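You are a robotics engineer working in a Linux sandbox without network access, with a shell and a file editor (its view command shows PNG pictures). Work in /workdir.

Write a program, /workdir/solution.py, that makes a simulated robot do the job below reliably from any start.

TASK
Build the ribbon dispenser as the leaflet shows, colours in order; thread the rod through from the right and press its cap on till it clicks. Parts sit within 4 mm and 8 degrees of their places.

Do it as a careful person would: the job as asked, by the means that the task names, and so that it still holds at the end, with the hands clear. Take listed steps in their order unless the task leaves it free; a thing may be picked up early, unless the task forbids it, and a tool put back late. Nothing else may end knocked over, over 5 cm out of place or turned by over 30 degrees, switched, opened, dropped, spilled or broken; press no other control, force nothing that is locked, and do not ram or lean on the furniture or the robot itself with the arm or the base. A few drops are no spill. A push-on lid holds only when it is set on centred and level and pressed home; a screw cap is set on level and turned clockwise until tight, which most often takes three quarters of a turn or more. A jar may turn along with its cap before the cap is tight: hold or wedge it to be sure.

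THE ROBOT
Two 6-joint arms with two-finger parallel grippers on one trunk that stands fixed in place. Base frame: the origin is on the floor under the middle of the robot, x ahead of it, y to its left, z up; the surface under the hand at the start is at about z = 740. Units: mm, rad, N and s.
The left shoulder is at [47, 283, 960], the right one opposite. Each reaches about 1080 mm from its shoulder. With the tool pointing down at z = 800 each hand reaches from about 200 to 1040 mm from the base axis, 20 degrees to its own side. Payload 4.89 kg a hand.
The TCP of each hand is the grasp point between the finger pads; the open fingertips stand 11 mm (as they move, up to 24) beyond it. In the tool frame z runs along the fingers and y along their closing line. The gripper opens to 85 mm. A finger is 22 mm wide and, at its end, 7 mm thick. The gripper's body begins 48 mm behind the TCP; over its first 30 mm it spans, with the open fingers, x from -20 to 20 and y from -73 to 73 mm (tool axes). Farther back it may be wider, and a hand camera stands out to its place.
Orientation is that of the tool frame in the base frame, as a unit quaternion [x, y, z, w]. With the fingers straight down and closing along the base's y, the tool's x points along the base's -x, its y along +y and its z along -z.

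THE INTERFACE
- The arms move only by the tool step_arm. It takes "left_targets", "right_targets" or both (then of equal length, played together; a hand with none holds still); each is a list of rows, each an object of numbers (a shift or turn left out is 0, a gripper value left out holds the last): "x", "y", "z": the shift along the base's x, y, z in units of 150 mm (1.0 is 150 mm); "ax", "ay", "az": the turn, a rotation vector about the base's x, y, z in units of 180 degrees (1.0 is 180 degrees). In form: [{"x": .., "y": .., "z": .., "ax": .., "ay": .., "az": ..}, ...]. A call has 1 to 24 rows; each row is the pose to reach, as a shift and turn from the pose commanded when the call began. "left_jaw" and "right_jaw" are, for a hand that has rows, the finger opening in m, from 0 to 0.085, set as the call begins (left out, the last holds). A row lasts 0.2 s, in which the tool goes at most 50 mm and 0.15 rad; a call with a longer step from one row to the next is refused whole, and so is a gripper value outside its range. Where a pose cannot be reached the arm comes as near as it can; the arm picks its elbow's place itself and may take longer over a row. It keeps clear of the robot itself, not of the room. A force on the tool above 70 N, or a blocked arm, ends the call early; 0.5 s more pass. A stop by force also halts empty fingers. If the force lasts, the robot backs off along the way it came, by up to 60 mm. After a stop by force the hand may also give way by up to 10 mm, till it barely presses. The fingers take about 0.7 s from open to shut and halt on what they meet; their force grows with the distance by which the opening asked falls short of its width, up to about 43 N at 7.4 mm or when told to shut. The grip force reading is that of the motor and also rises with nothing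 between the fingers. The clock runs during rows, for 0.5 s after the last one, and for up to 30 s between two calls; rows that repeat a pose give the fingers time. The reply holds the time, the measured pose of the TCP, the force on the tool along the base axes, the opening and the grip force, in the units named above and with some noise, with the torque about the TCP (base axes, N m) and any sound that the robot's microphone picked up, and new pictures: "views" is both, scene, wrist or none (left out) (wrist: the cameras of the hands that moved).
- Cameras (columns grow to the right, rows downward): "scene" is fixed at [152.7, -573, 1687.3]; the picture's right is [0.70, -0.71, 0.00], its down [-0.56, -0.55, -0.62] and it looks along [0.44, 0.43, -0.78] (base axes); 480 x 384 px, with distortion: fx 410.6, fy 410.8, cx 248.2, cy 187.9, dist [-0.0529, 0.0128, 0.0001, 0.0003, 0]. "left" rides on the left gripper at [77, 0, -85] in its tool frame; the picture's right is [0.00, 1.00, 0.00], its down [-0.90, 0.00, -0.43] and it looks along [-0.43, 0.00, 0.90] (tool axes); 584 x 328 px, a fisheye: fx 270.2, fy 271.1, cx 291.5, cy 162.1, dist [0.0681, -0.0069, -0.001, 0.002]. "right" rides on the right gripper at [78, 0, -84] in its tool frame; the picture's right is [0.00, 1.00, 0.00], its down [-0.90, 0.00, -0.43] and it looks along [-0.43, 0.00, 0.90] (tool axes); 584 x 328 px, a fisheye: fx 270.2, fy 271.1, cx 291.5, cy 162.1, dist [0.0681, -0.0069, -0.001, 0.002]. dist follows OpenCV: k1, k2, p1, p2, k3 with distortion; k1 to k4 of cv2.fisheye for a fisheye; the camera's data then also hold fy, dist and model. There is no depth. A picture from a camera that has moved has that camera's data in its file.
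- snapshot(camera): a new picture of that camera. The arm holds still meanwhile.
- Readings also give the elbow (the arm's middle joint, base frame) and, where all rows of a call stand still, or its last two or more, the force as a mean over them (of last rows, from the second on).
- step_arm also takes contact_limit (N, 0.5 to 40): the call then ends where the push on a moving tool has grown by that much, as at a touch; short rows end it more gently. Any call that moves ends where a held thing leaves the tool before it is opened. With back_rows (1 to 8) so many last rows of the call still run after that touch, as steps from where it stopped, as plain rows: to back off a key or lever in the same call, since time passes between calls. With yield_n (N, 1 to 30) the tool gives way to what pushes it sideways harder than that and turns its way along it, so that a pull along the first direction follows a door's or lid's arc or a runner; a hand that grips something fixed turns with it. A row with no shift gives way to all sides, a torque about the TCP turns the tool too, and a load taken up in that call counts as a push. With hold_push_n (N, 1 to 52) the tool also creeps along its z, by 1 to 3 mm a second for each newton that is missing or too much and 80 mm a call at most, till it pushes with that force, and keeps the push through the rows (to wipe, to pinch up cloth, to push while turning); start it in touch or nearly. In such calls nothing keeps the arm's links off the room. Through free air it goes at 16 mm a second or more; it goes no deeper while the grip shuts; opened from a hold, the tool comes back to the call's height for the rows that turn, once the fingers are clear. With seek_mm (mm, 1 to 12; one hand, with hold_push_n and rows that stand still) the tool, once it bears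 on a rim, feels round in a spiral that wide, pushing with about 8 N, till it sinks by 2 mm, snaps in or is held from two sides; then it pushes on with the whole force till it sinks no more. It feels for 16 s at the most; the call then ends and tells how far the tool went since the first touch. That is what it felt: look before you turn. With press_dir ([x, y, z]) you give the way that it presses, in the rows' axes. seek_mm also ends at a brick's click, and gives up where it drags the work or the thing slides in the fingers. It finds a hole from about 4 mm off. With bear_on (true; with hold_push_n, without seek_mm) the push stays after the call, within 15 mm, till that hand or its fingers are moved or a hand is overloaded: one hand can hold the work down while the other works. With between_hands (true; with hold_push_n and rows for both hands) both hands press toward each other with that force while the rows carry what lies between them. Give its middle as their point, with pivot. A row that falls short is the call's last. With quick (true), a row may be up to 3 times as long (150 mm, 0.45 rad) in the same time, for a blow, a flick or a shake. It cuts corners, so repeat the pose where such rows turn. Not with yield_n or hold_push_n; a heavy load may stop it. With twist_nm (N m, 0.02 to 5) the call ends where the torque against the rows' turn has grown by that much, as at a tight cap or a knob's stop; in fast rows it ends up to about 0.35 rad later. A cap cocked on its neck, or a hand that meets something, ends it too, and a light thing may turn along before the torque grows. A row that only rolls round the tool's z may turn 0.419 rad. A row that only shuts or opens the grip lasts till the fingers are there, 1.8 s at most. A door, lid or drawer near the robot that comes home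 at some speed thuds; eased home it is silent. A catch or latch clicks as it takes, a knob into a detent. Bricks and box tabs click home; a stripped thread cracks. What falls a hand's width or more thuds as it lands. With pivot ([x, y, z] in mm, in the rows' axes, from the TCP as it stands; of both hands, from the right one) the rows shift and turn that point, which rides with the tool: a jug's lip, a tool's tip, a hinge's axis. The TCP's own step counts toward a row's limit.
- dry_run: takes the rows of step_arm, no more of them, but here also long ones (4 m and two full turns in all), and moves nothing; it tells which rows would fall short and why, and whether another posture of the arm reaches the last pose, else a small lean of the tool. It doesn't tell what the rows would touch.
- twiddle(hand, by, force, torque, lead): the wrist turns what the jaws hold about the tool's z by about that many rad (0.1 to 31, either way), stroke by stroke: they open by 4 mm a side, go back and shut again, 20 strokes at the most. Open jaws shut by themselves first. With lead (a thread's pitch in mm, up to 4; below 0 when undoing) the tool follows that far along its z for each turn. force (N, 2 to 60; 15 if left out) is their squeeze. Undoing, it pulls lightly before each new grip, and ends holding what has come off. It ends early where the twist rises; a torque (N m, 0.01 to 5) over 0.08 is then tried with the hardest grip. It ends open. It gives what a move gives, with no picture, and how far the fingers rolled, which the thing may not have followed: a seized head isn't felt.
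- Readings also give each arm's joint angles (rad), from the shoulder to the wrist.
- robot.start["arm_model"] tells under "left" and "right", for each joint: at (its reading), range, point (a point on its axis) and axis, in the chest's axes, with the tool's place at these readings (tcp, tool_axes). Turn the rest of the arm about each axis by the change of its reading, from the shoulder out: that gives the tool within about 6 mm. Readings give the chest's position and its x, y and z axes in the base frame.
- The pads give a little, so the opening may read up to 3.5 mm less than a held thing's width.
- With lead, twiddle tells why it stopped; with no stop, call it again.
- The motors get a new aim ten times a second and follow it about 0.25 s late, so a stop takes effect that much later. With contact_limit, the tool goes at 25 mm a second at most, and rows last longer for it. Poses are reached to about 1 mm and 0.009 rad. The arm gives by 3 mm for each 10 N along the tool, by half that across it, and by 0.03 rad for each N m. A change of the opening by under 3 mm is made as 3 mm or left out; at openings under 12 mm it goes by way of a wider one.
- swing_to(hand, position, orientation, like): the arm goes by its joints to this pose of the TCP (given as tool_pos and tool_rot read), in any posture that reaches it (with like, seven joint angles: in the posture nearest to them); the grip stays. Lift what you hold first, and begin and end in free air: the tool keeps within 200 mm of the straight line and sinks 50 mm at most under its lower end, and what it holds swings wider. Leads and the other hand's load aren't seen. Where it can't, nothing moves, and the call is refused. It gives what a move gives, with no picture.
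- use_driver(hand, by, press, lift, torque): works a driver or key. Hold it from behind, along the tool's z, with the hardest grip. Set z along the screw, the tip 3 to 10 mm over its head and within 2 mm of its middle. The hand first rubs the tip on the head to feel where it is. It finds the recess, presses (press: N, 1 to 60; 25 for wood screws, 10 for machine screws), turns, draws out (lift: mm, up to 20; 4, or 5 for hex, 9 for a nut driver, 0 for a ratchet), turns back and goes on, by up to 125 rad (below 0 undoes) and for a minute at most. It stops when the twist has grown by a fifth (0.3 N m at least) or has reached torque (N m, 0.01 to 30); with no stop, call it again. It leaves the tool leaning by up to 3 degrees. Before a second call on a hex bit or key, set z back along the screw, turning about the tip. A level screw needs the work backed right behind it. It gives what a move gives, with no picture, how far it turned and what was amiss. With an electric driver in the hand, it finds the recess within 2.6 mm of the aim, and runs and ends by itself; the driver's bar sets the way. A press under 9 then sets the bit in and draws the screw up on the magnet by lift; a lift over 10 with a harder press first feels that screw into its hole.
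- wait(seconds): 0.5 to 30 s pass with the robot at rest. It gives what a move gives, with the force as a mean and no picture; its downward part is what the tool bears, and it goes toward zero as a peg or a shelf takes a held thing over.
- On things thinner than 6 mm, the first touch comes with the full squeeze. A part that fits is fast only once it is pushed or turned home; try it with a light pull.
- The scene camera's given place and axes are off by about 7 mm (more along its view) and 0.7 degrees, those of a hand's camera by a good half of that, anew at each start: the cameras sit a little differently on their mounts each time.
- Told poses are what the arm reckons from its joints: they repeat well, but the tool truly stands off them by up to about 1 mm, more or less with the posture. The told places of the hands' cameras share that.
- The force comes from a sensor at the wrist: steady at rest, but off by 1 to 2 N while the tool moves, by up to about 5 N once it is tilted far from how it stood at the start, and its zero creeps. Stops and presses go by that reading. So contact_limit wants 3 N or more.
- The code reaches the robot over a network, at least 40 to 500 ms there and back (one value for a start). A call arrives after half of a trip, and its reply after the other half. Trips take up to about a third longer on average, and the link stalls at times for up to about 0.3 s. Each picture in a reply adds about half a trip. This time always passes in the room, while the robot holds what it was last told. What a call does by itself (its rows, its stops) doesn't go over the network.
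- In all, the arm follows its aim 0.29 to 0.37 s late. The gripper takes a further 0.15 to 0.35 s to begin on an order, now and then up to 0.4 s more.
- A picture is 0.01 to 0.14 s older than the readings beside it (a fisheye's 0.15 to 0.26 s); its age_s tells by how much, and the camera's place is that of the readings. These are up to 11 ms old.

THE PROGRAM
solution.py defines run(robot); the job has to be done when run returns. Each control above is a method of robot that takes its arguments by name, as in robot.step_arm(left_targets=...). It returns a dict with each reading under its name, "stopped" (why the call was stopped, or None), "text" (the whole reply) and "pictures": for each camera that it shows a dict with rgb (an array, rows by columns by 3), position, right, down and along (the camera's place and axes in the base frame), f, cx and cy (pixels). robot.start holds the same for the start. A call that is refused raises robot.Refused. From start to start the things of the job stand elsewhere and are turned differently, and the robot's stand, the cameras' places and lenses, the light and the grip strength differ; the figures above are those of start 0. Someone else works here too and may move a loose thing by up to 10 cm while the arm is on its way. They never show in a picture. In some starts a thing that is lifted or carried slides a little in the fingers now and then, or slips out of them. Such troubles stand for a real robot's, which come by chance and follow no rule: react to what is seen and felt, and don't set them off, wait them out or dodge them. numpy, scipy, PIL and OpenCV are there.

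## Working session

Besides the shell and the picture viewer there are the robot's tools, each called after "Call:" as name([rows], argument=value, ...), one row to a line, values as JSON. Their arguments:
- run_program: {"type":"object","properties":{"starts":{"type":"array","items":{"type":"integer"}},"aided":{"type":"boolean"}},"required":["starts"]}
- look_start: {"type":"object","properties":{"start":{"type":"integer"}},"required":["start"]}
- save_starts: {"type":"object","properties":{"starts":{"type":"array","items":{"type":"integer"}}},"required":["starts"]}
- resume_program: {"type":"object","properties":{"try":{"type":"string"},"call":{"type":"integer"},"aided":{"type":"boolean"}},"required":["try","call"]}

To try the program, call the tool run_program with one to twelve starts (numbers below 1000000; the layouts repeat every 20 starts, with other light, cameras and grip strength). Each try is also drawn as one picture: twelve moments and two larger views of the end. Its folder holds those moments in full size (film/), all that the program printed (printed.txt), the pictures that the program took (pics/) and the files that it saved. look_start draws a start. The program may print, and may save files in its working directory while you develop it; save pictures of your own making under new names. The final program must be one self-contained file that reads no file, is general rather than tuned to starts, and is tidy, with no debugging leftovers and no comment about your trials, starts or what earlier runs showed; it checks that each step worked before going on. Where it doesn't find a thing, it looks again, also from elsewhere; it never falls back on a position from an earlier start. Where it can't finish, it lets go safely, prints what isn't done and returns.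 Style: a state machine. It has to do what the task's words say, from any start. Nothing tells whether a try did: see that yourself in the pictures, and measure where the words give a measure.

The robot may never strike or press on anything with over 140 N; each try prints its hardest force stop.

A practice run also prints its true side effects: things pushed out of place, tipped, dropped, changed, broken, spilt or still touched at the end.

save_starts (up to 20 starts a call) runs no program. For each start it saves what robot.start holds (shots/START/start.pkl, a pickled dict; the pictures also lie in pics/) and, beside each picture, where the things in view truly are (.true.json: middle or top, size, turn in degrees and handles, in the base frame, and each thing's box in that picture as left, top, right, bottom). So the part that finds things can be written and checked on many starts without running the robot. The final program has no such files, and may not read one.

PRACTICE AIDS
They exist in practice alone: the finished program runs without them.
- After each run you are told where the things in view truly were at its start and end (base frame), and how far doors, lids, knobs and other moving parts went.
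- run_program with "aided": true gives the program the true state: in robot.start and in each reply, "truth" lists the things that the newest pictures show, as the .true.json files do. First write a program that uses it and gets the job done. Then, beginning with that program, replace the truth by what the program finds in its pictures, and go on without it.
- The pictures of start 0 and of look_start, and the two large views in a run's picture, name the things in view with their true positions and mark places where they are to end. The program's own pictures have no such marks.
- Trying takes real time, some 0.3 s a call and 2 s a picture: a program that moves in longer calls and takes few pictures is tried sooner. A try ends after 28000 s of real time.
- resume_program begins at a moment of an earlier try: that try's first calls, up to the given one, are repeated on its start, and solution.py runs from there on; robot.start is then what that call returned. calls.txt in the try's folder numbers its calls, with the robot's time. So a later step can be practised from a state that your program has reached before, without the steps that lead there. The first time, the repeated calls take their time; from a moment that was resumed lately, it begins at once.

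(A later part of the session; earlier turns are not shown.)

```bash
cd /workdir && cat src/g_parts.py
```

```text
# ====================================================================== the parts: how each is found, held and put in

def on_table(where):
    return shift(z=TABLE_Z - where[2, 3]) @ where


class Hold(NamedTuple):
    """A way to hold a part."""

    tool: np.ndarray  # the tool's pose in the part's frame
    width: float  # between the pads
    cost: float  # what speaks against it
    wobble: float  # by how much the part can tilt against the pads

    @property
    def opening(self):
        return min(self.width + 18, 85)


def pinch(fingertips, width, cost=0.0, wobble=0.2):
    """The hold that has the middle between the fingers' ends at a pose."""
    return Hold(fingertips @ shift(z=-finger_reach(width)), width, cost, wobble)


def by_corners(tilt):
    """The pose of tilted fingertips whose low corners are at the origin."""
    sin, cos = np.sin(np.radians(tilt)), np.cos(np.radians(tilt))
    return shift(-11 * cos * np.sign(tilt), 0, 11 * abs(sin)) @ lean(tilt)


def spins(step=15):
    return [turn(Z, yaw) for yaw in range(0, 360, step)]


class Part(Thing):
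    """A thing that is looked for and taken up. Subclasses tell its looks, its holds and its way into the dispenser."""

    axis = None  # of a round part
    symmetries = [EYE]  # the poses that map it onto itself
    rests = [EYE]  # the attitudes in which it lies on something level, the most useful first
    attitudes = [EYE]  # a sample of those that it may have after a fall
    holds = []
    good_fit = 0.5  # the least score of its edges in pictures
    good_share = 0.45  # the least share of it that has its tone in pictures
    snug = spread((1, 1, 0.7), (1, 1, 1))  # how far off its pose can be in a stand or a seat
    way_out = Z  # from its seat, in the frame of the base
    depth = SLOT_DEPTH  # how far from its seat it first can touch
    show = 70.0  # how far from its seat both cameras measure it
    watch_tilt = -30.0  # of the hand that looks on

    def __init__(self, name, shape, tone, hand, seat=None):
        super().__init__(name, shape, EYE)
        self.tone = tone
        self.hand = hand  # the one that puts it in
        self.seat = seat  # the pose that it is to have in the frame of the base; for the base itself, on the table
        self.niches = []  # the stand or seat that it may fall into: each a thing, and a pose in that thing's frame
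        self.freedom = self.loose(EYE)  # how far off its pose can be
        self.hold = None
        self.done = False

    @property
    def watch_points(self):
        """The point of it that goes in first, and the point of the base where it does."""
        return self.shape.middle, carry(self.seat, self.shape.middle)

    def stand_on(self, board, place):
        self.parent, self.place, self.freedom = board, place, self.snug
        self.niches.append((board, place))
        return self

    def looks_right(self, fit):
        return fit.score > self.good_fit and fit.share(self.tone) > self.good_share

    def remoteness(self, points):
        """How far points are from where its hand works best."""
        return np.linalg.norm(points[..., :2] - [620, 150 * self.hand.sign], axis=-1)

    def level_frame(self, where):
        """The room's axes at its middle, in its own frame."""
        return pose(self.shape.middle, where[:3, :3].T)

    def loose(self, where):
        angle = min(10, 400 / self.shape.radius)
        return spread((4, 4, 4), (angle, angle, angle), self.level_frame(where))

    def planar(self, where):
        return spread((3, 3, 0), (0, 0, min(5, 170 / self.shape.radius)), self.level_frame(where))

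    def slip_freedom(self):
        """How it can move between the pads."""
        return spread((2.5, 0.7, 2.5), (self.hold.wobble, 4, self.hold.wobble), inverse(self.place) @ shift(z=14))

    def squared(self, where):
        """The same pose, with a round part turned about its axis so that its y axis is level."""
        if self.axis is None:
            return where
        upward, up = abs(np.cross(Y, self.axis)), where[2, :3]
        return where @ turn(self.axis, np.degrees(np.arctan2(self.axis @ np.cross(upward, up), upward @ up)))

    def landings(self):
        """Its attitudes at all yaws."""
        yaws = np.linspace(0, 360, int(1.2 * self.shape.radius) + 8, endpoint=False)
        return [turn(Z, yaw) @ attitude for attitude in self.attitudes
                for yaw in (yaws if self.axis is None or abs(attitude[2, :3] @ self.axis) < 0.99 else [0])]

    def guesses(self, views, area, covers):
        """Poses that its colours suggest, each with how far off it can be."""
        return []

    def askew(self, niche):
        """Poses in which it can stick in a stand or seat that it has dropped into, each with how far off it can be."""
        return []


class Board(Part):
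    def __init__(self, name, place):
        super().__init__(name, BOARD, gray, None)
        self.put(place)

    def guesses(self, views, area, covers):
        where = on_table(find(views, BOARD_STENCIL, area, yaw_of(self.pose) + np.arange(-45, 46, 3), covers)[1])
        return [(where, self.planar(where))]


class Base(Part):
    good_fit, good_share = 0.55, 0.25
    holds = [pinch(shift(0, SLOT_Y, BASE_TOP + 1.2) @ spin @ DOWN, 47.0) for spin in spins(180)]

    def __init__(self, hand):
        super().__init__("base", BASE, beech, hand)

    def guesses(self, views, area, covers):
        score, where = find(views, BASE_STENCIL, area, range(0, 360, 3), covers)
        freedom = spread((4, 8, 0), (0, 0, 2))
        flipped = where @ shift(y=2 * SLOT_Y) @ turn(Z, 180)
        return [(on_table(where), freedom), (on_table(flipped), freedom)] if score > 0.35 else []


class Plate(Part):
    snug = spread((1.5, 0.3, 0), (0, 0, 0))
    symmetries = spins(180)
    rests = [turn(Y, -90), turn(Y, 90)]
    attitudes = [tilt @ turn(Y, -90) for tilt in [EYE] + leaning(30, range(0, 360, 60)) + leaning(60, range(0, 360, 36))
                 + leaning(90, range(0, 180, 30))]

    def __init__(self, name, shape, tone, hand, x):
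        super().__init__(name, shape, tone, hand, shift(x, SLOT_Y, BASE_TOP - SLOT_DEPTH))
        thickness, width, height = 2 * shape.skin[:, 0].max(), 2 * shape.skin[:, 1].max(), shape.skin[:, 2].max()
        self.holds = [pinch(shift(z=33) @ turn(Z, 90) @ DOWN, thickness)]
        self.holds += [pinch(shift(z=33) @ turn(X, angle) @ shift(z=5) @ turn(Z, 90) @ DOWN, thickness, 0.2 * abs(angle))
                       for angle in (-60, -40, -20, 20, 40, 60)]
        for spin, tilt, (sink, cost) in product(spins(180), (62, 45, -45, 25, -25, 0), ((3, 25), (-0.5, 29))):
            fingertips = turn(Y, 90) @ spin @ shift(z=-sink - thickness / 2) @ by_corners(tilt)
            self.holds += [pinch(side @ shift(z=z) @ fingertips, width, cost + more, 1.5)
                           for side in self.symmetries for z, more in ((35, 0), (18, 5))]
            self.holds += [pinch(shift(z=height / 2) @ turn(X, 90) @ fingertips, height, cost + 4, 1.5)]

    def looks_right(self, fit):
        return fit.merit > 0.6 and super().looks_right(fit)

    def askew(self, niche):
        freedom = spread((0.6, 5, 5), (8, 0.8, 0.5), shift(*self.shape.middle))
        return [(self.shape.standing(pose(rotation=niche[:3, :3]) @ turn(X, angle), niche[:3, 3]), freedom)
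                for angle in range(10, 360, 20)]


class Roll(Part):
    axis, depth, watch_tilt = Z, 54.0, -25.0
    symmetries = [flip @ spin for flip in (EYE, turn(Y, 180)) for spin in spins()]
    rests = [EYE, turn(Y, 180), turn(Y, -90)]
    attitudes = [turn(Y, -tilt) for tilt in (0, 22, 45, 68, 90)]
    holds = [pinch(shift(z=1.5) @ turn(Z, 180 * (tilt < 0)) @ lean(tilt) @ shift(z=3.5), 56.0, cost, 0.5)
             for tilt, cost in ((55, 0), (45, 5), (-45, 9), (25, 14), (0, 14), (90, 14))]
    holds += [pinch(shift(z=3) @ DOWN, 56.0, 24, 0.5)]

    def __init__(self, colour, hand):
        seat = shift(ROLL_XS[colour], SLOT_Y, AXIS_HEIGHT) @ pose(rotation=np.array([Z, -Y, X]).T)
        super().__init__(colour + " roll", ROLL, RIBBONS[colour], hand, seat)
        self.colour, self.good_share = colour, 0.3 if colour == "white" else 0.12

    def guesses(self, views, area, covers):
        score, where = find(views, ROLL_STENCILS[self.colour], area, covers=covers)
        return [(where @ shift(z=-12.5), self.loose(where))] if score > 0.6 else []


class Rod(Part):
    axis, watch_tilt = X, -45.0
    good_fit, good_share = 0.45, 0.35
    snug = spread((5, 3, 0.7), (0, 0.4, 2), shift(x=-90))
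    way_out, depth, show = X, ROD_SHAFT, ROD_SHAFT + 14
    rests = [turn(Y, -2.4)]
    attitudes = [turn(Y, tilt) for tilt in (-18, -10, -2.4, 5, 13)]
    holds = [pinch(shift(x=12.5) @ turn(Z, 180) @ lean(tilt) @ shift(z=beyond), 22.0, cost)
             for tilt, beyond, cost in ((-35, 4.5, 0), (-35, 2.5, 4))]
    holds += [pinch(shift(x=8, z=-5) @ spin @ DOWN, 22.0, 14) for spin in spins(180)]
    watch_points = np.array([30 - ROD_SHAFT, 0, 0]), np.array([END_X - 20, SLOT_Y, AXIS_HEIGHT])

    def __init__(self, hand):
        super().__init__("rod", ROD, dark, hand, shift(END_X + 4, SLOT_Y, AXIS_HEIGHT))

    def slip_freedom(self):
        return spread((2, 0.3, 2), (0, 2.5, 0.8), shift(x=8))


class Cap(Part):
    axis, good_fit = Z, 0.57
    way_out, depth, show = -X, 14.0, 30.0
    symmetries = spins()
    rests = [EYE, turn(Y, -90), turn(Y, 180)]
    attitudes = [turn(Y, -tilt) for tilt in range(0, 181, 45)]
    holds = [pinch(shift(z=-1.5) @ lean(-35), 22.0, 0, 0.5), pinch(shift(z=3) @ lean(-55) @ shift(z=3), 22.0, 6, 0.5)]
    holds += [pinch(lean(tilt) @ shift(z=1.5), 22.0, 14, 0.5) for tilt in range(-135, 181, 45)]
    holds += [pinch(shift(-3, aside) @ turn(Y, 90) @ turn(Z, 90) @ DOWN, 20.0, 18 + abs(aside), 0.5) for aside in (0, 4, -4)]

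    def __init__(self, hand):
        seat = shift(-END_X - 14, SLOT_Y, AXIS_HEIGHT) @ pose(rotation=np.array([-Z, -Y, -X]).T)
        super().__init__("cap", CAP, cherry, hand, seat)

    def guesses(self, views, area, covers):
        found = [find(views, stencil, area, covers=covers) for stencil in CAP_STENCILS]
        return [(where @ shift(z=-7), spread((4, 4, 0.5), (0, 0, 0))) for score, where in found if score > 0.3]


class Guide(Part):
    depth, show = 14.0, 30.0
    symmetries = spins(180)
    rests = [EYE, turn(X, 90), turn(X, -90)]
    attitudes = [turn(Y, pitch) @ turn(X, roll) for pitch in (0, -10, 10) for roll in (0, 45, 90, 180)]
    holds = [pinch(shift(z=13.5 + 11 * abs(np.sin(np.radians(tilt)))) @ turn(Z, 90) @ lean(tilt), 35.2, 0.4 * abs(tilt))
             for tilt in (0, -20, -35, -50, 50, -90, 90)]

    def __init__(self, hand):
        super().__init__("guide", GUIDE, walnut, hand, shift(0, PEG_Y, BASE_TOP))

    def guesses(self, views, area, covers):
        score, where = find(views, GUIDE_STENCIL, area, range(0, 180, 3), covers)
        freedom = spread((5, 5, 5), (3, 6, 2), shift(z=8))
        return [(where @ shift(z=-6) @ rest @ shift(z=-6), freedom) for rest in self.rests] if score > 0.35 else []
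```

```bash
cd /workdir && cat src/h_workshop.py
```

```text
# ====================================================================== seeing where things are

WORK_AREA = (350, 1050, -680, 600)


class Surveyor(Bench):
    """Keeps the known poses of things in step with what the cameras show."""

    def overview(self, x):
        views = []
        for yaw, stations in ((-80, ((self.left, 430), (self.right, -150))), (80, ((self.right, -430), (self.left, 150)))):
            for hand, y in stations:
                rotation = turn(Z, yaw) @ lean(-12)
                self.travel(hand, shift(*([x, y, 1200] - carry(rotation, CAMERA_IN_TOOL[:3, 3]))) @ rotation, 85)
            views += [self.left.look(), self.right.look()]
        return views

    def calibrate(self, hand, board, far_views):
        """Finds how the camera truly sits, from a board's edges and the fingertips."""
        self.park(hand.partner)
        views = [self.look_at(hand, carry(board.pose, [0, 0, BOARD_TOP]) + offset, yaw, tilt, distance)
                 for offset, distance, yaw, tilt in (([-20, 60, 0], 260, -60, -12), ([-70, 0, 0], 240, 0, 15),
                                                     ([-20, -60, 0], 260, 60, -12))]
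        camera, mounts = hand.camera, {}
        used = views + [view for view in far_views if view.camera is camera]
        for x, y in ((0, 0), (-5, 0), (5, 0), (0, -5), (0, 5)):
            camera.mount = shift(x, y)
            fit = Fit(used, BOARD, board.pose, spread((8, 8, 0), (0, 0, 2))).refine((14, 12, 10, 8, 5, 3, 2, 2), camera)
            mounts[fit] = camera.mount
        fit = max(mounts, key=lambda fit: fit.score)
        if fit.score < 0.55:
            raise Setback(f"the {board.name} does not fit the pictures")
        camera.mount = mounts[fit]
        board.put(fit.pose)
        for view in used:
            view.free = view.free_pixels()
        return views

    def map_table(self, x):
        """Finds the leaflet, the boards and all parts, from a row of viewpoints so far ahead."""
        self.things, self.lost = [], []
        self.left.camera, self.right.camera = Camera(), Camera()
        views, yaws = self.overview(x), range(-120, -59, 3)
        self.things = [Thing("leaflet", LEAFLET, on_table(find(views, LEAFLET_STENCIL, (700, 1150, -400, 350), yaws)[1]))]
        self.boards = [Board(name, on_table(find(views, BOARD_STENCIL, area, yaws, self.shapes())[1]))
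                       for name, area in (("divider board", (460, 920, 50, 540)), ("ribbon board", (460, 920, -560, -100)))]
        views += self.calibrate(self.left, self.boards[0], views) + self.calibrate(self.right, self.boards[1], views)
        self.park(self.right)
        self.list_parts(*self.boards)
        self.things += [*self.plates, self.rod]
        for part in (*self.rolls, self.base, self.guide, self.cap):
            guesses = part.guesses(views, WORK_AREA, self.shapes())
            if guesses:
                where, part.freedom = min(guesses, key=lambda guess: abs(self.afloat(part, guess[0])) * (part is self.cap))
                part.put(where)
            else:
                self.lose(part, (self.boards[0].middle + self.boards[1].middle) / 2)
            self.things.append(part)
        self.things += [*self.boards, Thing("cradles", CRADLES, self.boards[1].pose).attach(self.boards[1])]
        self.front = front_edge(views[:4], self.shapes())

    def list_parts(self, dividers, ribbons):
        self.base, self.cap, self.guide = Base(self.left), Cap(self.left), Guide(self.left)
        plates = [Plate("end plate", END_PLATE, walnut, self.left, x) for x in (END_X, -END_X)]
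        plates += [Plate("divider", DIVIDER, wood, self.left, x) for x in DIVIDER_XS]
        self.plates = [plate.stand_on(dividers, shift(*stand, BOARD_TOP - SLOT_DEPTH))
                       for plate, stand in zip(plates, END_PLATE_STANDS + DIVIDER_STANDS)]
        self.rolls = [Roll(colour, self.right) for colour in ROLL_XS]
        self.rod = Rod(self.right).stand_on(ribbons, shift(*ROD_STAND))
        for part in (*self.plates, *self.rolls, self.guide):
            part.niches.append((self.base, part.seat))
        self.parts = [self.base, *self.plates, *self.rolls, self.rod, self.cap, self.guide]

    def lose(self, part, near=None):
        """Notes that a part has to be searched for."""
        part.put(part.pose if near is None else part.shape.standing(part.rests[0], self.ground(near)))
        part.freedom = part.loose(part.pose)
        if part not in self.lost:
            self.lost.append(part)

    # ---- parts at rest

    def afloat(self, part, where):
        """How high a part's bottom is over the ground under its middle."""
        return part.shape.bottom(where) - self.ground(carry(where, part.shape.middle))[2]

    def gap_round(self, part, where, limit=40.0, without=()):
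        """The least distance of a part at a pose from the other things; negative where it is in one."""
        others = self.shapes([part, *self.riders(part), *without])
        return min(room_between(part.shape, where, shape, other, limit) for shape, other in others)

    def fit(self, part, views, guess, freedom, play=1.0):
        riders = self.riders(part)
        blockers = self.shapes([part, *riders]) + [(rider.shape, guess @ rider.place) for rider in riders]
        return Fit(views, part.shape, guess, freedom, blockers, play).solve()

    def hunt(self, part, views, centre, reach):
        """Fits of a part at the places and attitudes where edges suggest that it may have landed."""
        covers = self.shapes([part, *self.riders(part), self.base, *self.boards])
        tried = []
        for where in EdgeField(views, centre, reach, part.shape, covers).poses(part.landings()):
            middle = carry(where, part.shape.middle)
            alike = [other for other in tried if np.linalg.norm(carry(other, part.shape.middle) - middle) < 20]
            if len(tried) < 14 and len(alike) < 5 and all(apart(where, other)[1] > 20 for other in alike) \
                    and self.gap_round(part, where) > -5:
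                tried.append(where)
        fits = [self.fit(part, views, where, part.loose(where)) for where in tried]
        return [fit for fit in fits if fit.count > 0.15 * len(part.shape.points) and part.shape.bottom(fit.pose) > TABLE_Z - 9
                and max(self.gap_round(part, shift(z=z) @ fit.pose) for z in (0, 4)) > -4]

    def settle(self, part, fit):
        """Takes a fit as a part's pose; or the part as lying flat on the ground, if that fits about as well."""
        where = part.squared(fit.pose)
        part.put(where)
        part.freedom = 0.7 * part.loose(where)
        up = min((rest[2, :3] for rest in part.rests), key=lambda up: angle_between(up, where[2, :3]))
        afloat = self.afloat(part, where)
        if angle_between(up, where[2, :3]) < 20 and abs(afloat) < 9:
            rotation = swing(where[:3, :3] @ up, Z) @ pose(rotation=where[:3, :3])
            lying = part.shape.standing(rotation, self.ground(part.middle))
            flat_fit = self.fit(part, fit.views, lying, part.planar(lying))
            if flat_fit.score > fit.score - (0.15 if afloat < -3 else 0.06) and self.gap_round(part, flat_fit.pose) > -2.5:
                part.put(flat_fit.pose)
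                part.freedom = flat_fit.freedom

    def find_part(self, part, centre, distance=220.0, reach=130.0):
        """Looks at a place from three sides and updates the pose of a part that is near it. Returns the pictures."""
        def near(where):
            return np.linalg.norm(carry(where, part.shape.middle) - centre) < reach

        hand = min((self.left, self.right), key=lambda hand: (hand.load is self.rod, hand.load is not None,
                                                              -hand.sign * centre[1] - 400 * (hand is part.hand)))
        views = self.look_round(hand, centre, ((-45, -8), (0, 22), (45, -8)), distance)
        covers = self.shapes([part, *self.riders(part), *self.boards])
        guesses = part.guesses(views, around(centre, reach), covers)
        guesses += [(part.pose, part.freedom)] * bool(part.parent is None and near(part.pose))
        places = [(owner, owner.pose @ place) for owner, place in part.niches if near(owner.pose @ place)]
        niches = {self.fit(part, views, where, part.snug): owner for owner, where in places}
        fits = list(filter(part.looks_right, [*niches, *(self.fit(part, views, *guess) for guess in guesses)]))
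        if all(fit.score < part.good_fit + 0.08 for fit in fits):
            stuck = [self.fit(part, views, *guess) for _, where in places for guess in part.askew(where)]
            fits += filter(part.looks_right, stuck + self.hunt(part, views, centre, reach))
        if not fits:
            raise Lost(part)
        best = max(fits, key=lambda fit: fit.merit + 0.05 * (fit in niches))
        if best in niches:
            part.put(best.pose, niches[best])
            part.freedom = part.snug
        else:
            self.settle(part, best)
        return views

    def tell_cap_ends(self, views):
        """The cap's ends have nearly the same outline. A clear sight of either one tells which is open."""
        cap, axis = self.cap, self.cap.pose[:3, 2]
        yaws = sorted(wrap(np.degrees(np.arctan2(axis[1], axis[0])) + np.array([0, 180])), key=abs)
        for view in chain(views, (self.look_at(cap.hand, cap.middle, yaw, -38, 170) for yaw in yaws)):
            end = np.sign(axis @ (view.pose[:3, 3] - cap.middle))
            rim, middle = (carry(cap.pose @ shift(z=10 * end), np.pad(arc(radius), ((0, 0), (0, 1)))) for radius in (7.5, 1.5))
            if angle_between(end * axis, view.pose[:3, 3] - cap.middle) < 58 and view.sees(rim, self.shapes([cap])).all():
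                hollow = np.median(view.tones_at(rim)[:, 0]) - np.median(view.tones_at(middle)[:, 0]) > 0.22
                if hollow == (end > 0):
                    cap.put(cap.pose @ turn(Y, 180))
                return

    def track(self, thing, views):
        """Updates the pose of the base or of a board from pictures. Returns these, lined up with it."""
        fit = self.fit(thing, views, thing.pose, thing.planar(thing.pose))
        if fit.score < thing.good_fit + 0.05:
            fit = max(fit, self.fit(thing, views, thing.pose, 4 * fit.freedom), key=lambda fit: fit.score)
        if fit.score < thing.good_fit - 0.08:
            raise Lost(thing)
        thing.put(fit.pose)
        return fit.views

    # ---- parts in a hand or in their seats

    def watch(self, part):
        """Both cameras measure a held part against the base."""
        hand, other = part.hand, part.hand.partner
        nose, mouth = part.watch_points
        point = (carry(part.pose, nose) + carry(self.base.pose, mouth)) / 2
        closes_lengthwise = abs(hand.pose[:3, 1] @ self.base.pose[:3, 0]) > 0.7
        yaw = yaw_of(self.base.pose) + 90 - other.sign * (90 if closes_lengthwise else 10)
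        views = []
        with suppress(NoWay):
            views.append(self.look(other) if other.load else self.look_at(other, point, yaw, part.watch_tilt, 200))
        views = self.track(self.base, [self.look(hand)] + views)
        near, far = (self.fit(part, views, part.pose, scale * part.slip_freedom(), 0.2) for scale in (1, 3))
        fit = far if far.score > near.score + 0.08 else near
        if fit.score < part.good_fit:
            wide = (self.fit(part, views, shift(z=-drop) @ part.pose, 3 * part.slip_freedom(), 0.2) for drop in (12, 24))
            fit = max(fit, *wide, key=lambda fit: fit.score)
        if fit.score < part.good_fit - 0.03:
            raise Setback(f"the {part.name} is not seen in the fingers")
        part.put(fit.pose, hand)

    def seated(self, part, views):
        """Whether pictures show a part in its seat, rather than somewhere near it."""
        seat = self.base.pose @ part.seat
        play = np.c_[spread((0.7, 0.7, 0.7), (1.2, 1.2, 1.2), shift(*part.shape.middle)), np.r_[part.seat[0, :3], 0, 0, 0]]
        there, near = (self.fit(part, views, seat, freedom, 0.2) for freedom in (play, part.loose(seat)))
        return there.score > 0.48 and there.merit > near.merit - 0.12

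    def look_round_base(self):
        hand = self.right if self.left.load else self.left
        angles = [(yaw_of(self.base.pose) + yaw, -20) for yaw in (45, 135)]
        return self.track(self.base, self.look_round(hand, self.base.middle + 25 * Z, angles, 230))


# ====================================================================== planning

class Grasp(NamedTuple):
    """A hand with a hold, turned by one of the part's symmetries."""

    merit: float
    hand: Hand
    hold: Hold
    symmetry: np.ndarray

    def tool(self, where):
        return where @ self.symmetry @ self.hold.tool


def above(tool, height=55.0):
    """The pose from which open fingers sink round a part."""
    closing = tool[:3, 1]
    return shift(*(height * unit(Z - closing * closing[2]))) @ tool


class Planner(Surveyor):
    """Chooses grasps, and places to put things."""

    BEST_MERIT = 27.0

    def movable(self, hand, part):
        """What is no obstacle to a hand that goes for a part."""
        return [part, *self.riders(part)] + [hand.partner] * (hand.partner.load is None)

    def rate(self, hand, part, tool, hold):
        """How good a tool pose at a part is, by room and reach; None where it is impossible."""
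        if angle_between(tool[:3, 2], -Z) > 72 or abs(tool[2, 1]) > 0.72:
            return None
        ease = min(hand.posture(where)[0] for where in (tool, above(tool)))
        without, lows, rooms = self.movable(hand, part), [], []
        checks = [(lows, tool, gap, 0, 3) for gap in (hold.width, hold.opening)]
        checks += [(rooms, way, hold.opening, 2, 15) for way in straight(tool, above(tool), 12)]
        for found, where, gap, least, enough in checks:
            found.append(self.room(hand, where, gap, without, enough) if ease > 0 else least)
            if found[-1] <= least:
                return None
        return min(rooms) + 2 * min(lows) + 0.05 * min(ease, 120) - 0.02 * abs(hand.roll(tool)) - hold.cost

    def grasps(self, hand, part, where, holds):
        """The possible grasps of a part at a pose, for the holds in their order."""
        for hold, symmetry in product(holds, part.symmetries):
            merit = self.rate(hand, part, where @ symmetry @ hold.tool, hold)
            if merit is not None:
                yield Grasp(merit, hand, hold, symmetry)

    def best_grasp(self, hand, part, where, holds):
        best = None
        for hold in sorted(holds, key=lambda hold: hold.cost):
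            if best is None or best.merit < self.BEST_MERIT - hold.cost - 5:
                found = list(self.grasps(hand, part, where, [hold])) + [best] * (best is not None)
                best = max(found, key=lambda grasp: grasp.merit, default=None)
        return best

    def seating_holds(self, part, seat):
        """The holds with which its hand can bring a part to a pose and let go."""
        hand, without = part.hand, self.movable(part.hand, part)
        out = shift(*(part.show * self.base.pose[:3, :3] @ part.way_out))
        return [hold for hold in part.holds if angle_between((seat @ hold.tool)[:3, 2], -Z) < 65
                and min(hand.posture(way @ seat @ hold.tool)[0] for way in (EYE, out)) > 0
                and min(self.room(hand, seat @ hold.tool, hold.width + more, without, 2) for more in (0, 10)) > 1]

    def spots(self, part):
        """Clear points of the table or of a board, well apart, the best first."""
        points = np.array([self.ground(point) for point in product(range(480, 831, 25), range(-480, 481, 25), [TABLE_Z])])
        rooms = np.full(len(points), 120.0)
        for shape, where in self.shapes([part, *self.boards]):
            for solid in shape.solids:
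                rooms = np.minimum(rooms, solid.distance(carry(inverse(where), points + 10 * Z)))
        merits = rooms - 0.12 * part.remoteness(points)
        usable = (abs(self.off_boards(points)) > 45) & (points[:, 0] - np.polyval(self.front, points[:, 1]) > 70) & (rooms > 45)
        chosen = []
        for point in points[usable][np.argsort(-merits[usable])]:
            if all(np.linalg.norm(point - other) > 60 for other in chosen):
                chosen.append(point)
        return chosen[:12]

    def clearance(self, part, where):
        """How far a part at a pose is from other things, and from the edges of the table and the boards."""
        skin = carry(where, part.shape.skin)
        off = self.off_boards(skin)
        return min(max(off.min() + 12, 16 - off.max()), (skin[:, 0] - np.polyval(self.front, skin[:, 1])).min() - 10,
                   self.gap_round(part, where, 40, self.boards))

    def free_hands(self, part):
        return [hand for hand in (part.hand, part.hand.partner) if not hand.load]

    def plan_shift(self, part, seating):
        """A grasp of an awkwardly lying part, and a pose to give it from which it can go to its seat."""
        picks = [self.best_grasp(hand, part, part.pose, [hold]) for hand in self.free_hands(part) for hold in part.holds]
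        picks = sorted((pick for pick in picks if pick), key=lambda pick: -pick.merit)
        for rest, spot, spin in product(part.rests[:2] if picks else [], self.spots(part), spins(20)):
            where = part.shape.standing(spin @ rest, spot)
            nearby = (part.shape.standing(turn(Z, yaw) @ spin @ rest, spot) for yaw in (0, -8, 8))
            if self.clearance(part, where) >= 20 and all(any(self.grasps(part.hand, part, near, seating)) for near in nearby):
                for pick in picks:
                    put = self.best_grasp(pick.hand, part, where, [pick.hold])
                    if put:
                        return pick, where @ put.symmetry
        return None, None

    def push_line(self, part, way, height, spin):
        """Poses of shut fingers, with their tips at a height, that come up behind a part and push it along a way."""
        length, direction = np.linalg.norm(way), unit(way)
        facing = swing(X, direction) @ spin @ DOWN @ shift(z=-finger_reach(0))
        line = [shift(*(np.r_[part.middle[:2], height] + along * direction)) @ facing
                for along in np.arange(-part.shape.radius - 24, length, 3)]
        touching = [room_between(gripper_shape(0), tool, part.shape, part.pose, 1) < -1 for tool in line]
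        first = int(np.argmax(touching))
        return line[first - 3:first + int(length / 3)] if first >= 3 else []

    def plan_push(self, part):
        """For a part that no hold can reach: a hand, and the poses with which it pushes the part into the open."""
        raised = shift(z=3) @ part.pose
        least = min(self.gap_round(part, raised), 0) - 1
        ways = [length * (self.base.pose @ spin)[:3, 0] for spin in spins(18) for length in (25, 50, 80)]
        ways = [way for way in ways
                if all(self.gap_round(part, step @ raised, 1) > least for step in straight(EYE, shift(*way), 6))]
        ways.sort(key=lambda way: 0.1 * part.remoteness(part.middle + way) - self.clearance(part, shift(*way) @ part.pose))
        heights = TABLE_Z + 1.5 + np.array([0, BOARD_TOP, BASE_TOP, BASE_TOP + 8])
        for way, height, hand, spin in product(ways, heights, self.free_hands(part), spins(90)):
            line = self.push_line(part, way, height, spin)
            if line and all(hand.posture(tool)[0] > 5 and self.room(hand, tool, 0, self.movable(hand, part), 2) > 1
                            for tool in line[::2] + straight(line[0], above(line[0]), 15)):
                return hand, line
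        raise Setback(f"no way to take the {part.name}")

    def plan(self, part, seat):
        """A grasp, if there is one, and where to set the part down first, if it cannot go straight to its seat."""
        seating = self.seating_holds(part, seat)
        grasp = self.best_grasp(part.hand, part, part.pose, seating)
        return (grasp, None) if grasp else self.plan_shift(part, seating)

    def seat_tool(self, part, out=0.0):
        """The tool pose at which a held part stands so far out of its seat."""
        return self.base.pose @ shift(*(out * part.way_out)) @ part.seat @ inverse(part.place)

    def turning_poses(self, roll):
        """Tool poses that turn a held roll from flat to upright, low over a place to the right of the base."""
        hand, attitude = roll.parent, pose(rotation=roll.seat[:3, :3]) @ inverse(roll.place)
        for height, x in product((45, 60, 80, 100, 120), (150, 180)):
            poses = [self.base.pose @ shift(x, SLOT_Y, height) @ turn(Y, tilt) @ attitude for tilt in (-90, -60, -30, 0)]
            if all(hand.posture(tool)[0] > 5 and self.room(hand, tool, without=[hand.partner], limit=15) >= 15 for tool in poses):
                return poses[0], poses[-1]
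        return ()

    # ---- a site for the base

    def ease_at(self, site):
        """How well the hands reach all seats with the base at a site."""
        parts = (*self.plates[:2], self.rolls[0], self.rolls[-1], self.rod, self.cap, self.guide)
        return min(part.hand.posture(site @ shift(*(out * part.way_out)) @ part.seat @ part.holds[0].tool)[0]
                   for part in parts for out in (0, part.show))

    def site_merit(self, site):
        """Rates a place for the base: on the table, clear of the boards, with room round it and within reach."""
        corners = carry(site, BASE.solids[0].corners)
        room = min(40, (corners[:, 0] - np.polyval(self.front, corners[:, 1])).min())
        for shape, where in self.shapes([self.base]):
            between = room_between(BASE, site, shape, where, 120)
            if shape in (BOARD, CRADLES) and site is self.base.pose:
                continue
            if between < 5:
                return -np.inf
            room = min(room, between + {BOARD: 25, CRADLES: 25, LEAFLET: -70}.get(shape, 0))
        ease = self.ease_at(site)
        if room < 5 or ease < 12:
            return -np.inf
        return room + 0.3 * min(ease, 60) - 0.3 * abs(wrap(yaw_of(site) + 90)) - 0.05 * abs(site[0, 3] - 640)

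    def choose_site(self):
        """Where the base is to stand, facing the robot; None where it is well placed as it is."""
        here = self.base.pose
        middle = (self.boards[0].middle + self.boards[1].middle) / 2
        sites = [flat(middle[0] + dx, middle[1] + dy, TABLE_Z, yaw)
                 for dx in range(-200, 121, 20) for dy in range(-80, 121, 20) for yaw in (-105, -90, -75)]
        merits = [self.site_merit(site) - 0.03 * apart(site, here)[0] for site in sites]
        level = apart(here, flat(*here[:2, 3], TABLE_Z, yaw_of(here))) < (0.5, 0.5)
        if level and abs(wrap(yaw_of(here) + 90)) < 22 and self.site_merit(here) > max(max(merits) - 20, 0):
            return None
        if max(merits) == -np.inf:
            raise Setback("no room for the base")
        return sites[int(np.argmax(merits))]
```

```bash
cd /workdir && cat src/i_job.py
```

```text
# ====================================================================== the state machine

State = Enum("State", "SURVEY NEXT SEARCH LOCATE PUSH TAKE LIFT MOVE_BASE SET_DOWN CARRY LINE_UP LOWER THREAD PRESS RELEASE "
                      "VERIFY FREE_ROD INSPECT RECOVER GIVE_UP DONE")


class Job(Planner):
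    """Each state is the method of that name, and returns the state that follows."""

    PATIENCE = 16  # grasps and setbacks, for one part

    def __init__(self, robot):
        super().__init__(robot)
        self.refusal = robot.Refused
        self.parts, self.part, self.views = [], None, []
        self.hand = None  # the one that works on the part
        self.spot = None  # where the part is to be set down, if not in its seat
        self.trouble, self.attempts = None, 0

    def work(self, state=State.SURVEY):
        while state is not State.DONE:
            if self.attempts > self.PATIENCE and state is State.NEXT:
                state = State.GIVE_UP
            try:
                state = getattr(self, state.name.lower())()
            except (Setback, self.refusal) as trouble:
                print(f"{state.name}: {trouble}")
                self.trouble, state = trouble, State.DONE if state is State.GIVE_UP else State.RECOVER

    # ---- finding

    def survey(self):
        self.map_table((660, 600, 720)[self.attempts % 3])
        return State.NEXT

    def next(self):
        """Picks the step that the state of the work calls for."""
        part = next((part for part in self.parts if not part.done), None)
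        if part is not self.part:
            self.part, self.attempts = part, 0
        if self.lost:
            return State.SEARCH
        if self.cap.done and self.right.load is self.rod:
            return State.FREE_ROD
        if part is None:
            return State.INSPECT
        if part.parent is self.base:
            return State.VERIFY
        if not isinstance(part.parent, Hand):
            return State.LOCATE
        if part is self.base:
            return State.MOVE_BASE
        return State.CARRY if self.spot is None else State.SET_DOWN

    def search(self):
        """Looks for a lost thing where it was last known, and then all over the table."""
        thing = self.lost[0]
        last = self.ground(thing.middle)
        places = [np.array([x, y, TABLE_Z]) for x in (540, 790) for y in (-440, -170, 100, 370)]
        for centre in [last] + sorted(places, key=lambda place: np.linalg.norm(place - last)):
            with suppress(Lost, NoWay):
                self.find_part(thing, centre, 290, 160)
                self.lost.remove(thing)
                return State.NEXT
        self.attempts += 5
        raise Setback(f"the {thing.name} is nowhere on the table")

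    def locate(self):
        part = self.part
        in_its_stand = part in self.plates and part.parent is not None
        self.views = [] if in_its_stand else self.find_part(part, part.middle)
        if part.parent is self.base:
            return State.VERIFY
        if part is self.cap:
            self.tell_cap_ends(self.views)
        if part is self.base:
            part.seat = self.choose_site()
            if part.seat is None:
                part.done = True
                return State.NEXT
        return State.TAKE

    # ---- taking

    def push(self):
        part = self.part
        hand, line = self.plan_push(part)
        self.travel(hand, above(line[0]), 0)
        self.make_way(hand, line[::5], margin=8)
        if hand.feel(line[0], 4, 3) < 2:
            hand.feel(line[-1], 4, 3)
            hand.slide(line[0], 6)
        hand.rise(55)
        self.lose(part)
        return State.NEXT

    def take(self):
        part = self.part
        self.attempts += 1
        grasp, self.spot = self.plan(part, part.seat if part is self.base else self.base.pose @ part.seat)
        if grasp is None:
            return State.PUSH
        self.hand, part.hold = hand, hold = grasp.hand, grasp.hold
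        self.travel(hand, above(grasp.tool(part.pose)), hold.opening)
        view = self.look(hand)
        if part in self.plates and part.parent:
            self.track(part.parent, [view])
        fit = self.fit(part, self.views + [view], part.pose, part.freedom)
        latest = Fit([view], part.shape, fit.pose, part.freedom / 3, fit.blockers).refine()
        if latest.score < part.good_fit - 0.06 - 0.04 * self.attempts and latest.count > 15:
            raise Lost(part)
        part.put(fit.pose, part.parent)
        tool = grasp.tool(part.pose)
        self.make_way(hand, [tool], margin=8)
        hand.slide(above(tool))
        if hand.feel(tool, 6, 4) > 4:
            raise Lost(part)
        hand.unloaded = hand.force
        hand.grip(0)
        if not max(hold.width - 5, 1.5) < hand.gap < hold.width + 2.5:
            hand.grip(hold.opening)
            raise Lost(part)
        part.parent, part.place, hand.load = hand, inverse(hold.tool), part
        if part is self.rod and max(apart(hand.aim, self.seat_tool(part, self.short_of_seat(part)))) < 6:
            return State.THREAD
        return State.MOVE_BASE if part is self.base else State.LIFT

    def lift(self):
        """Draws a part up. Where it jams in a slot and takes its stand along, it is eased loose first."""
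        hand = self.hand
        low = hand.aim
        for _ in range(4):
            if hand.feel(shift(z=14) @ low, 3.5, 2.5) < 2 and hand.force[2] - hand.unloaded[2] > -2:
                hand.rise(30)
                return State.NEXT
            hand.slide(low, 4)
            hand.wiggle()
        self.let_go(self.part, None)
        raise Lost(self.part)

    def let_go(self, part, parent):
        hand = part.parent
        part.attach(parent)
        hand.load = None
        hand.grip(part.hold.width + 12)
        hand.slide(above(hand.aim, 60), 15)

    def put_down(self, part, where):
        """Lowers a part that hangs over a place till it touches, and lets go."""
        hand = part.parent
        hand.feel(shift(z=-4) @ where @ inverse(part.place), 9 if part is self.base else 4, 2.0)
        self.let_go(part, None)
        part.put(where)
        part.freedom = part.loose(where)

    def move_base(self):
        base, hand = self.base, self.base.hand
        start, goal = hand.aim, base.seat @ inverse(base.place)
        for height in (6, 22, 40, 60, 85):
            poses = hand.sweep(shift(z=height) @ start, shift(z=height) @ goal, 20)
            if all(self.room(hand, way, limit=6) > 4.5 for way in poses):
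                break
        hand.rise(height, 5)
        hand.go([way for a, b in zip([hand.aim] + poses, poses) for way in straight(a, b, 12, 4.5)])
        self.put_down(base, base.seat)
        return State.LOCATE

    def set_down(self):
        self.travel(self.hand, shift(z=25) @ self.spot @ inverse(self.part.place))
        self.put_down(self.part, self.spot)
        return State.LOCATE

    # ---- putting in

    def carry(self):
        """Brings a part before its seat. A roll travels flat most of the way, as it would roll off if it fell upright."""
        part = self.part
        if part in self.rolls and part.pose[2, 2] > 0.7:
            with suppress(NoWay):
                for tool in self.turning_poses(part):
                    self.travel(self.hand, tool)
        self.travel(self.hand, self.seat_tool(part, part.show))
        return State.LINE_UP

    def line_up(self):
        part, hand = self.part, self.hand
        self.watch(part)
        self.make_way(hand, straight(hand.aim, self.seat_tool(part), 30), margin=12)
        hand.slide(self.seat_tool(part, part.show))
        if hand.feel(self.seat_tool(part, part.depth + 9), 5, 4) > 4:
            self.back_out(part, "touches too early")
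        return {self.rod: State.THREAD, self.cap: State.PRESS}.get(part, State.LOWER)

    def short_of_seat(self, part):
        return (self.base.pose[:3, :3] @ part.way_out) @ (part.parent.pose - self.seat_tool(part))[:3, 3]

    def back_out(self, part, why):
        self.hand.feel(self.seat_tool(part, max(part.depth, self.short_of_seat(part)) + 9), 8, 3)
        self.hand.slide(self.seat_tool(part, part.show))
        raise Setback(f"the {part.name} {why}")

    def lower(self):
        part, hand = self.part, self.hand
        across, along = self.base.pose[:3, :2].T
        for size in (1.0, 1.6, 2.3, None):
            hand.feel(self.seat_tool(part, -3), 4, 2.5 if part in self.rolls else 1.2)
            if self.short_of_seat(part) < 3:
                return State.RELEASE
            if size is None or part in self.rolls or self.short_of_seat(part) > part.depth + 3:
                self.back_out(part, "does not go in")
            hand.rub(size * across, min(size, 1.2) * along)

    def thread(self):
        """Feeds the rod in more gently than the base would slide. Where it catches, it tries beside that line."""
        part, hand = self.part, self.hand
        for y, z in ((0, 0), (0, 1.7), (0, -1.7), (1.7, 0), (-1.7, 0)):
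            beside = shift(*self.base.pose[:3, :3] @ [0, y, z])
            if y or z:
                hand.feel(beside @ self.seat_tool(part, self.short_of_seat(part) + 6), 8, 2)
            if hand.feel(beside @ self.seat_tool(part), 3.5, 2) < 3:
                self.track(self.base, [self.look(hand), self.look(hand.partner)])
                if self.short_of_seat(part) < 3:
                    part.done = True
                    return State.NEXT
        self.back_out(part, "does not go through")

    def press(self):
        """Presses the cap on the rod, whose head the other hand still holds."""
        part, hand = self.part, self.hand
        if self.right.load and self.short_of_seat(self.rod) > 1.5:
            self.right.feel(self.seat_tool(self.rod), 3.5, 2)
        clicked = False
        for _ in range(3):
            hand.feel(self.seat_tool(part, -25), 11, 1.2)
            clicked = "snap" in str(hand.reply.get("heard"))
            if clicked or self.short_of_seat(part) > 5:
                break
        if not clicked:
            hand.slide(self.seat_tool(part, max(0, self.short_of_seat(part))), 2)
            if hand.feel(self.seat_tool(part, part.depth + 9), 6, 1.2) < 6:
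                self.back_out(part, "neither clicks nor holds")
        hand.slide(self.seat_tool(part, -1), 2)
        part.done = True
        return State.RELEASE

    def release(self):
        self.let_go(self.part, self.base)
        self.part.place = self.part.seat
        return State.NEXT

    def verify(self):
        part = self.part
        part.place = part.seat
        if not self.seated(part, self.track(self.base, [self.look(self.left), self.look(self.right)])) \
                and not self.seated(part, self.look_round_base()):
            raise Lost(part)
        part.done = True
        return State.NEXT

    def free_rod(self):
        self.right.feel(self.seat_tool(self.rod, 0.5), 4, 1)
        self.let_go(self.rod, self.base)
        return State.NEXT

    # ---- ending

    def inspect(self):
        self.park(self.right)
        views = self.look_round_base()
        in_sight = [part for part in self.parts[1:] if part.shape is not DIVIDER]
        doubtful = [part.name for part in in_sight if not self.seated(part, views)]
        self.park(self.left)
        print("Not seen in place: " + ", ".join(doubtful) if doubtful else "The dispenser is built.")
        return State.DONE

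    def recover(self):
        """Takes stock after a setback: what is lost, and what the hands still hold."""
        self.attempts += 1
        if self.attempts > 2 * self.PATIENCE:
            return State.GIVE_UP
        if self.front is None:
            return State.SURVEY
        if isinstance(self.trouble, Lost):
            self.lose(self.trouble.thing)
        for hand in (self.left, self.right):
            hand.send([hand.aim] * 5)
            if hand.load and hand.gap < 1.5:
                self.lose(hand.load)
                hand.load.done, hand.load = False, None
            if not hand.load and hand.pose[2, 3] < TABLE_Z + 110:
                hand.slide(above(hand.aim), 12)
        return State.NEXT

    def give_up(self):
        print("Not done:", ", ".join(part.name for part in self.parts if not part.done) or "the last check" if self.parts
              else "nothing was found")
        for hand in (self.left, self.right):
            part = hand.load
            if part and not part.done:
                rotation = pose(rotation=part.pose[:3, :3])
                where = part.shape.standing(rotation, self.spots(part)[0])
                self.travel(hand, shift(z=30) @ where @ inverse(part.place))
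                self.put_down(part, where)
            elif part:
                self.let_go(part, self.base)
            self.park(hand)
        return State.DONE


def run(robot):
    Job(robot).work()
```

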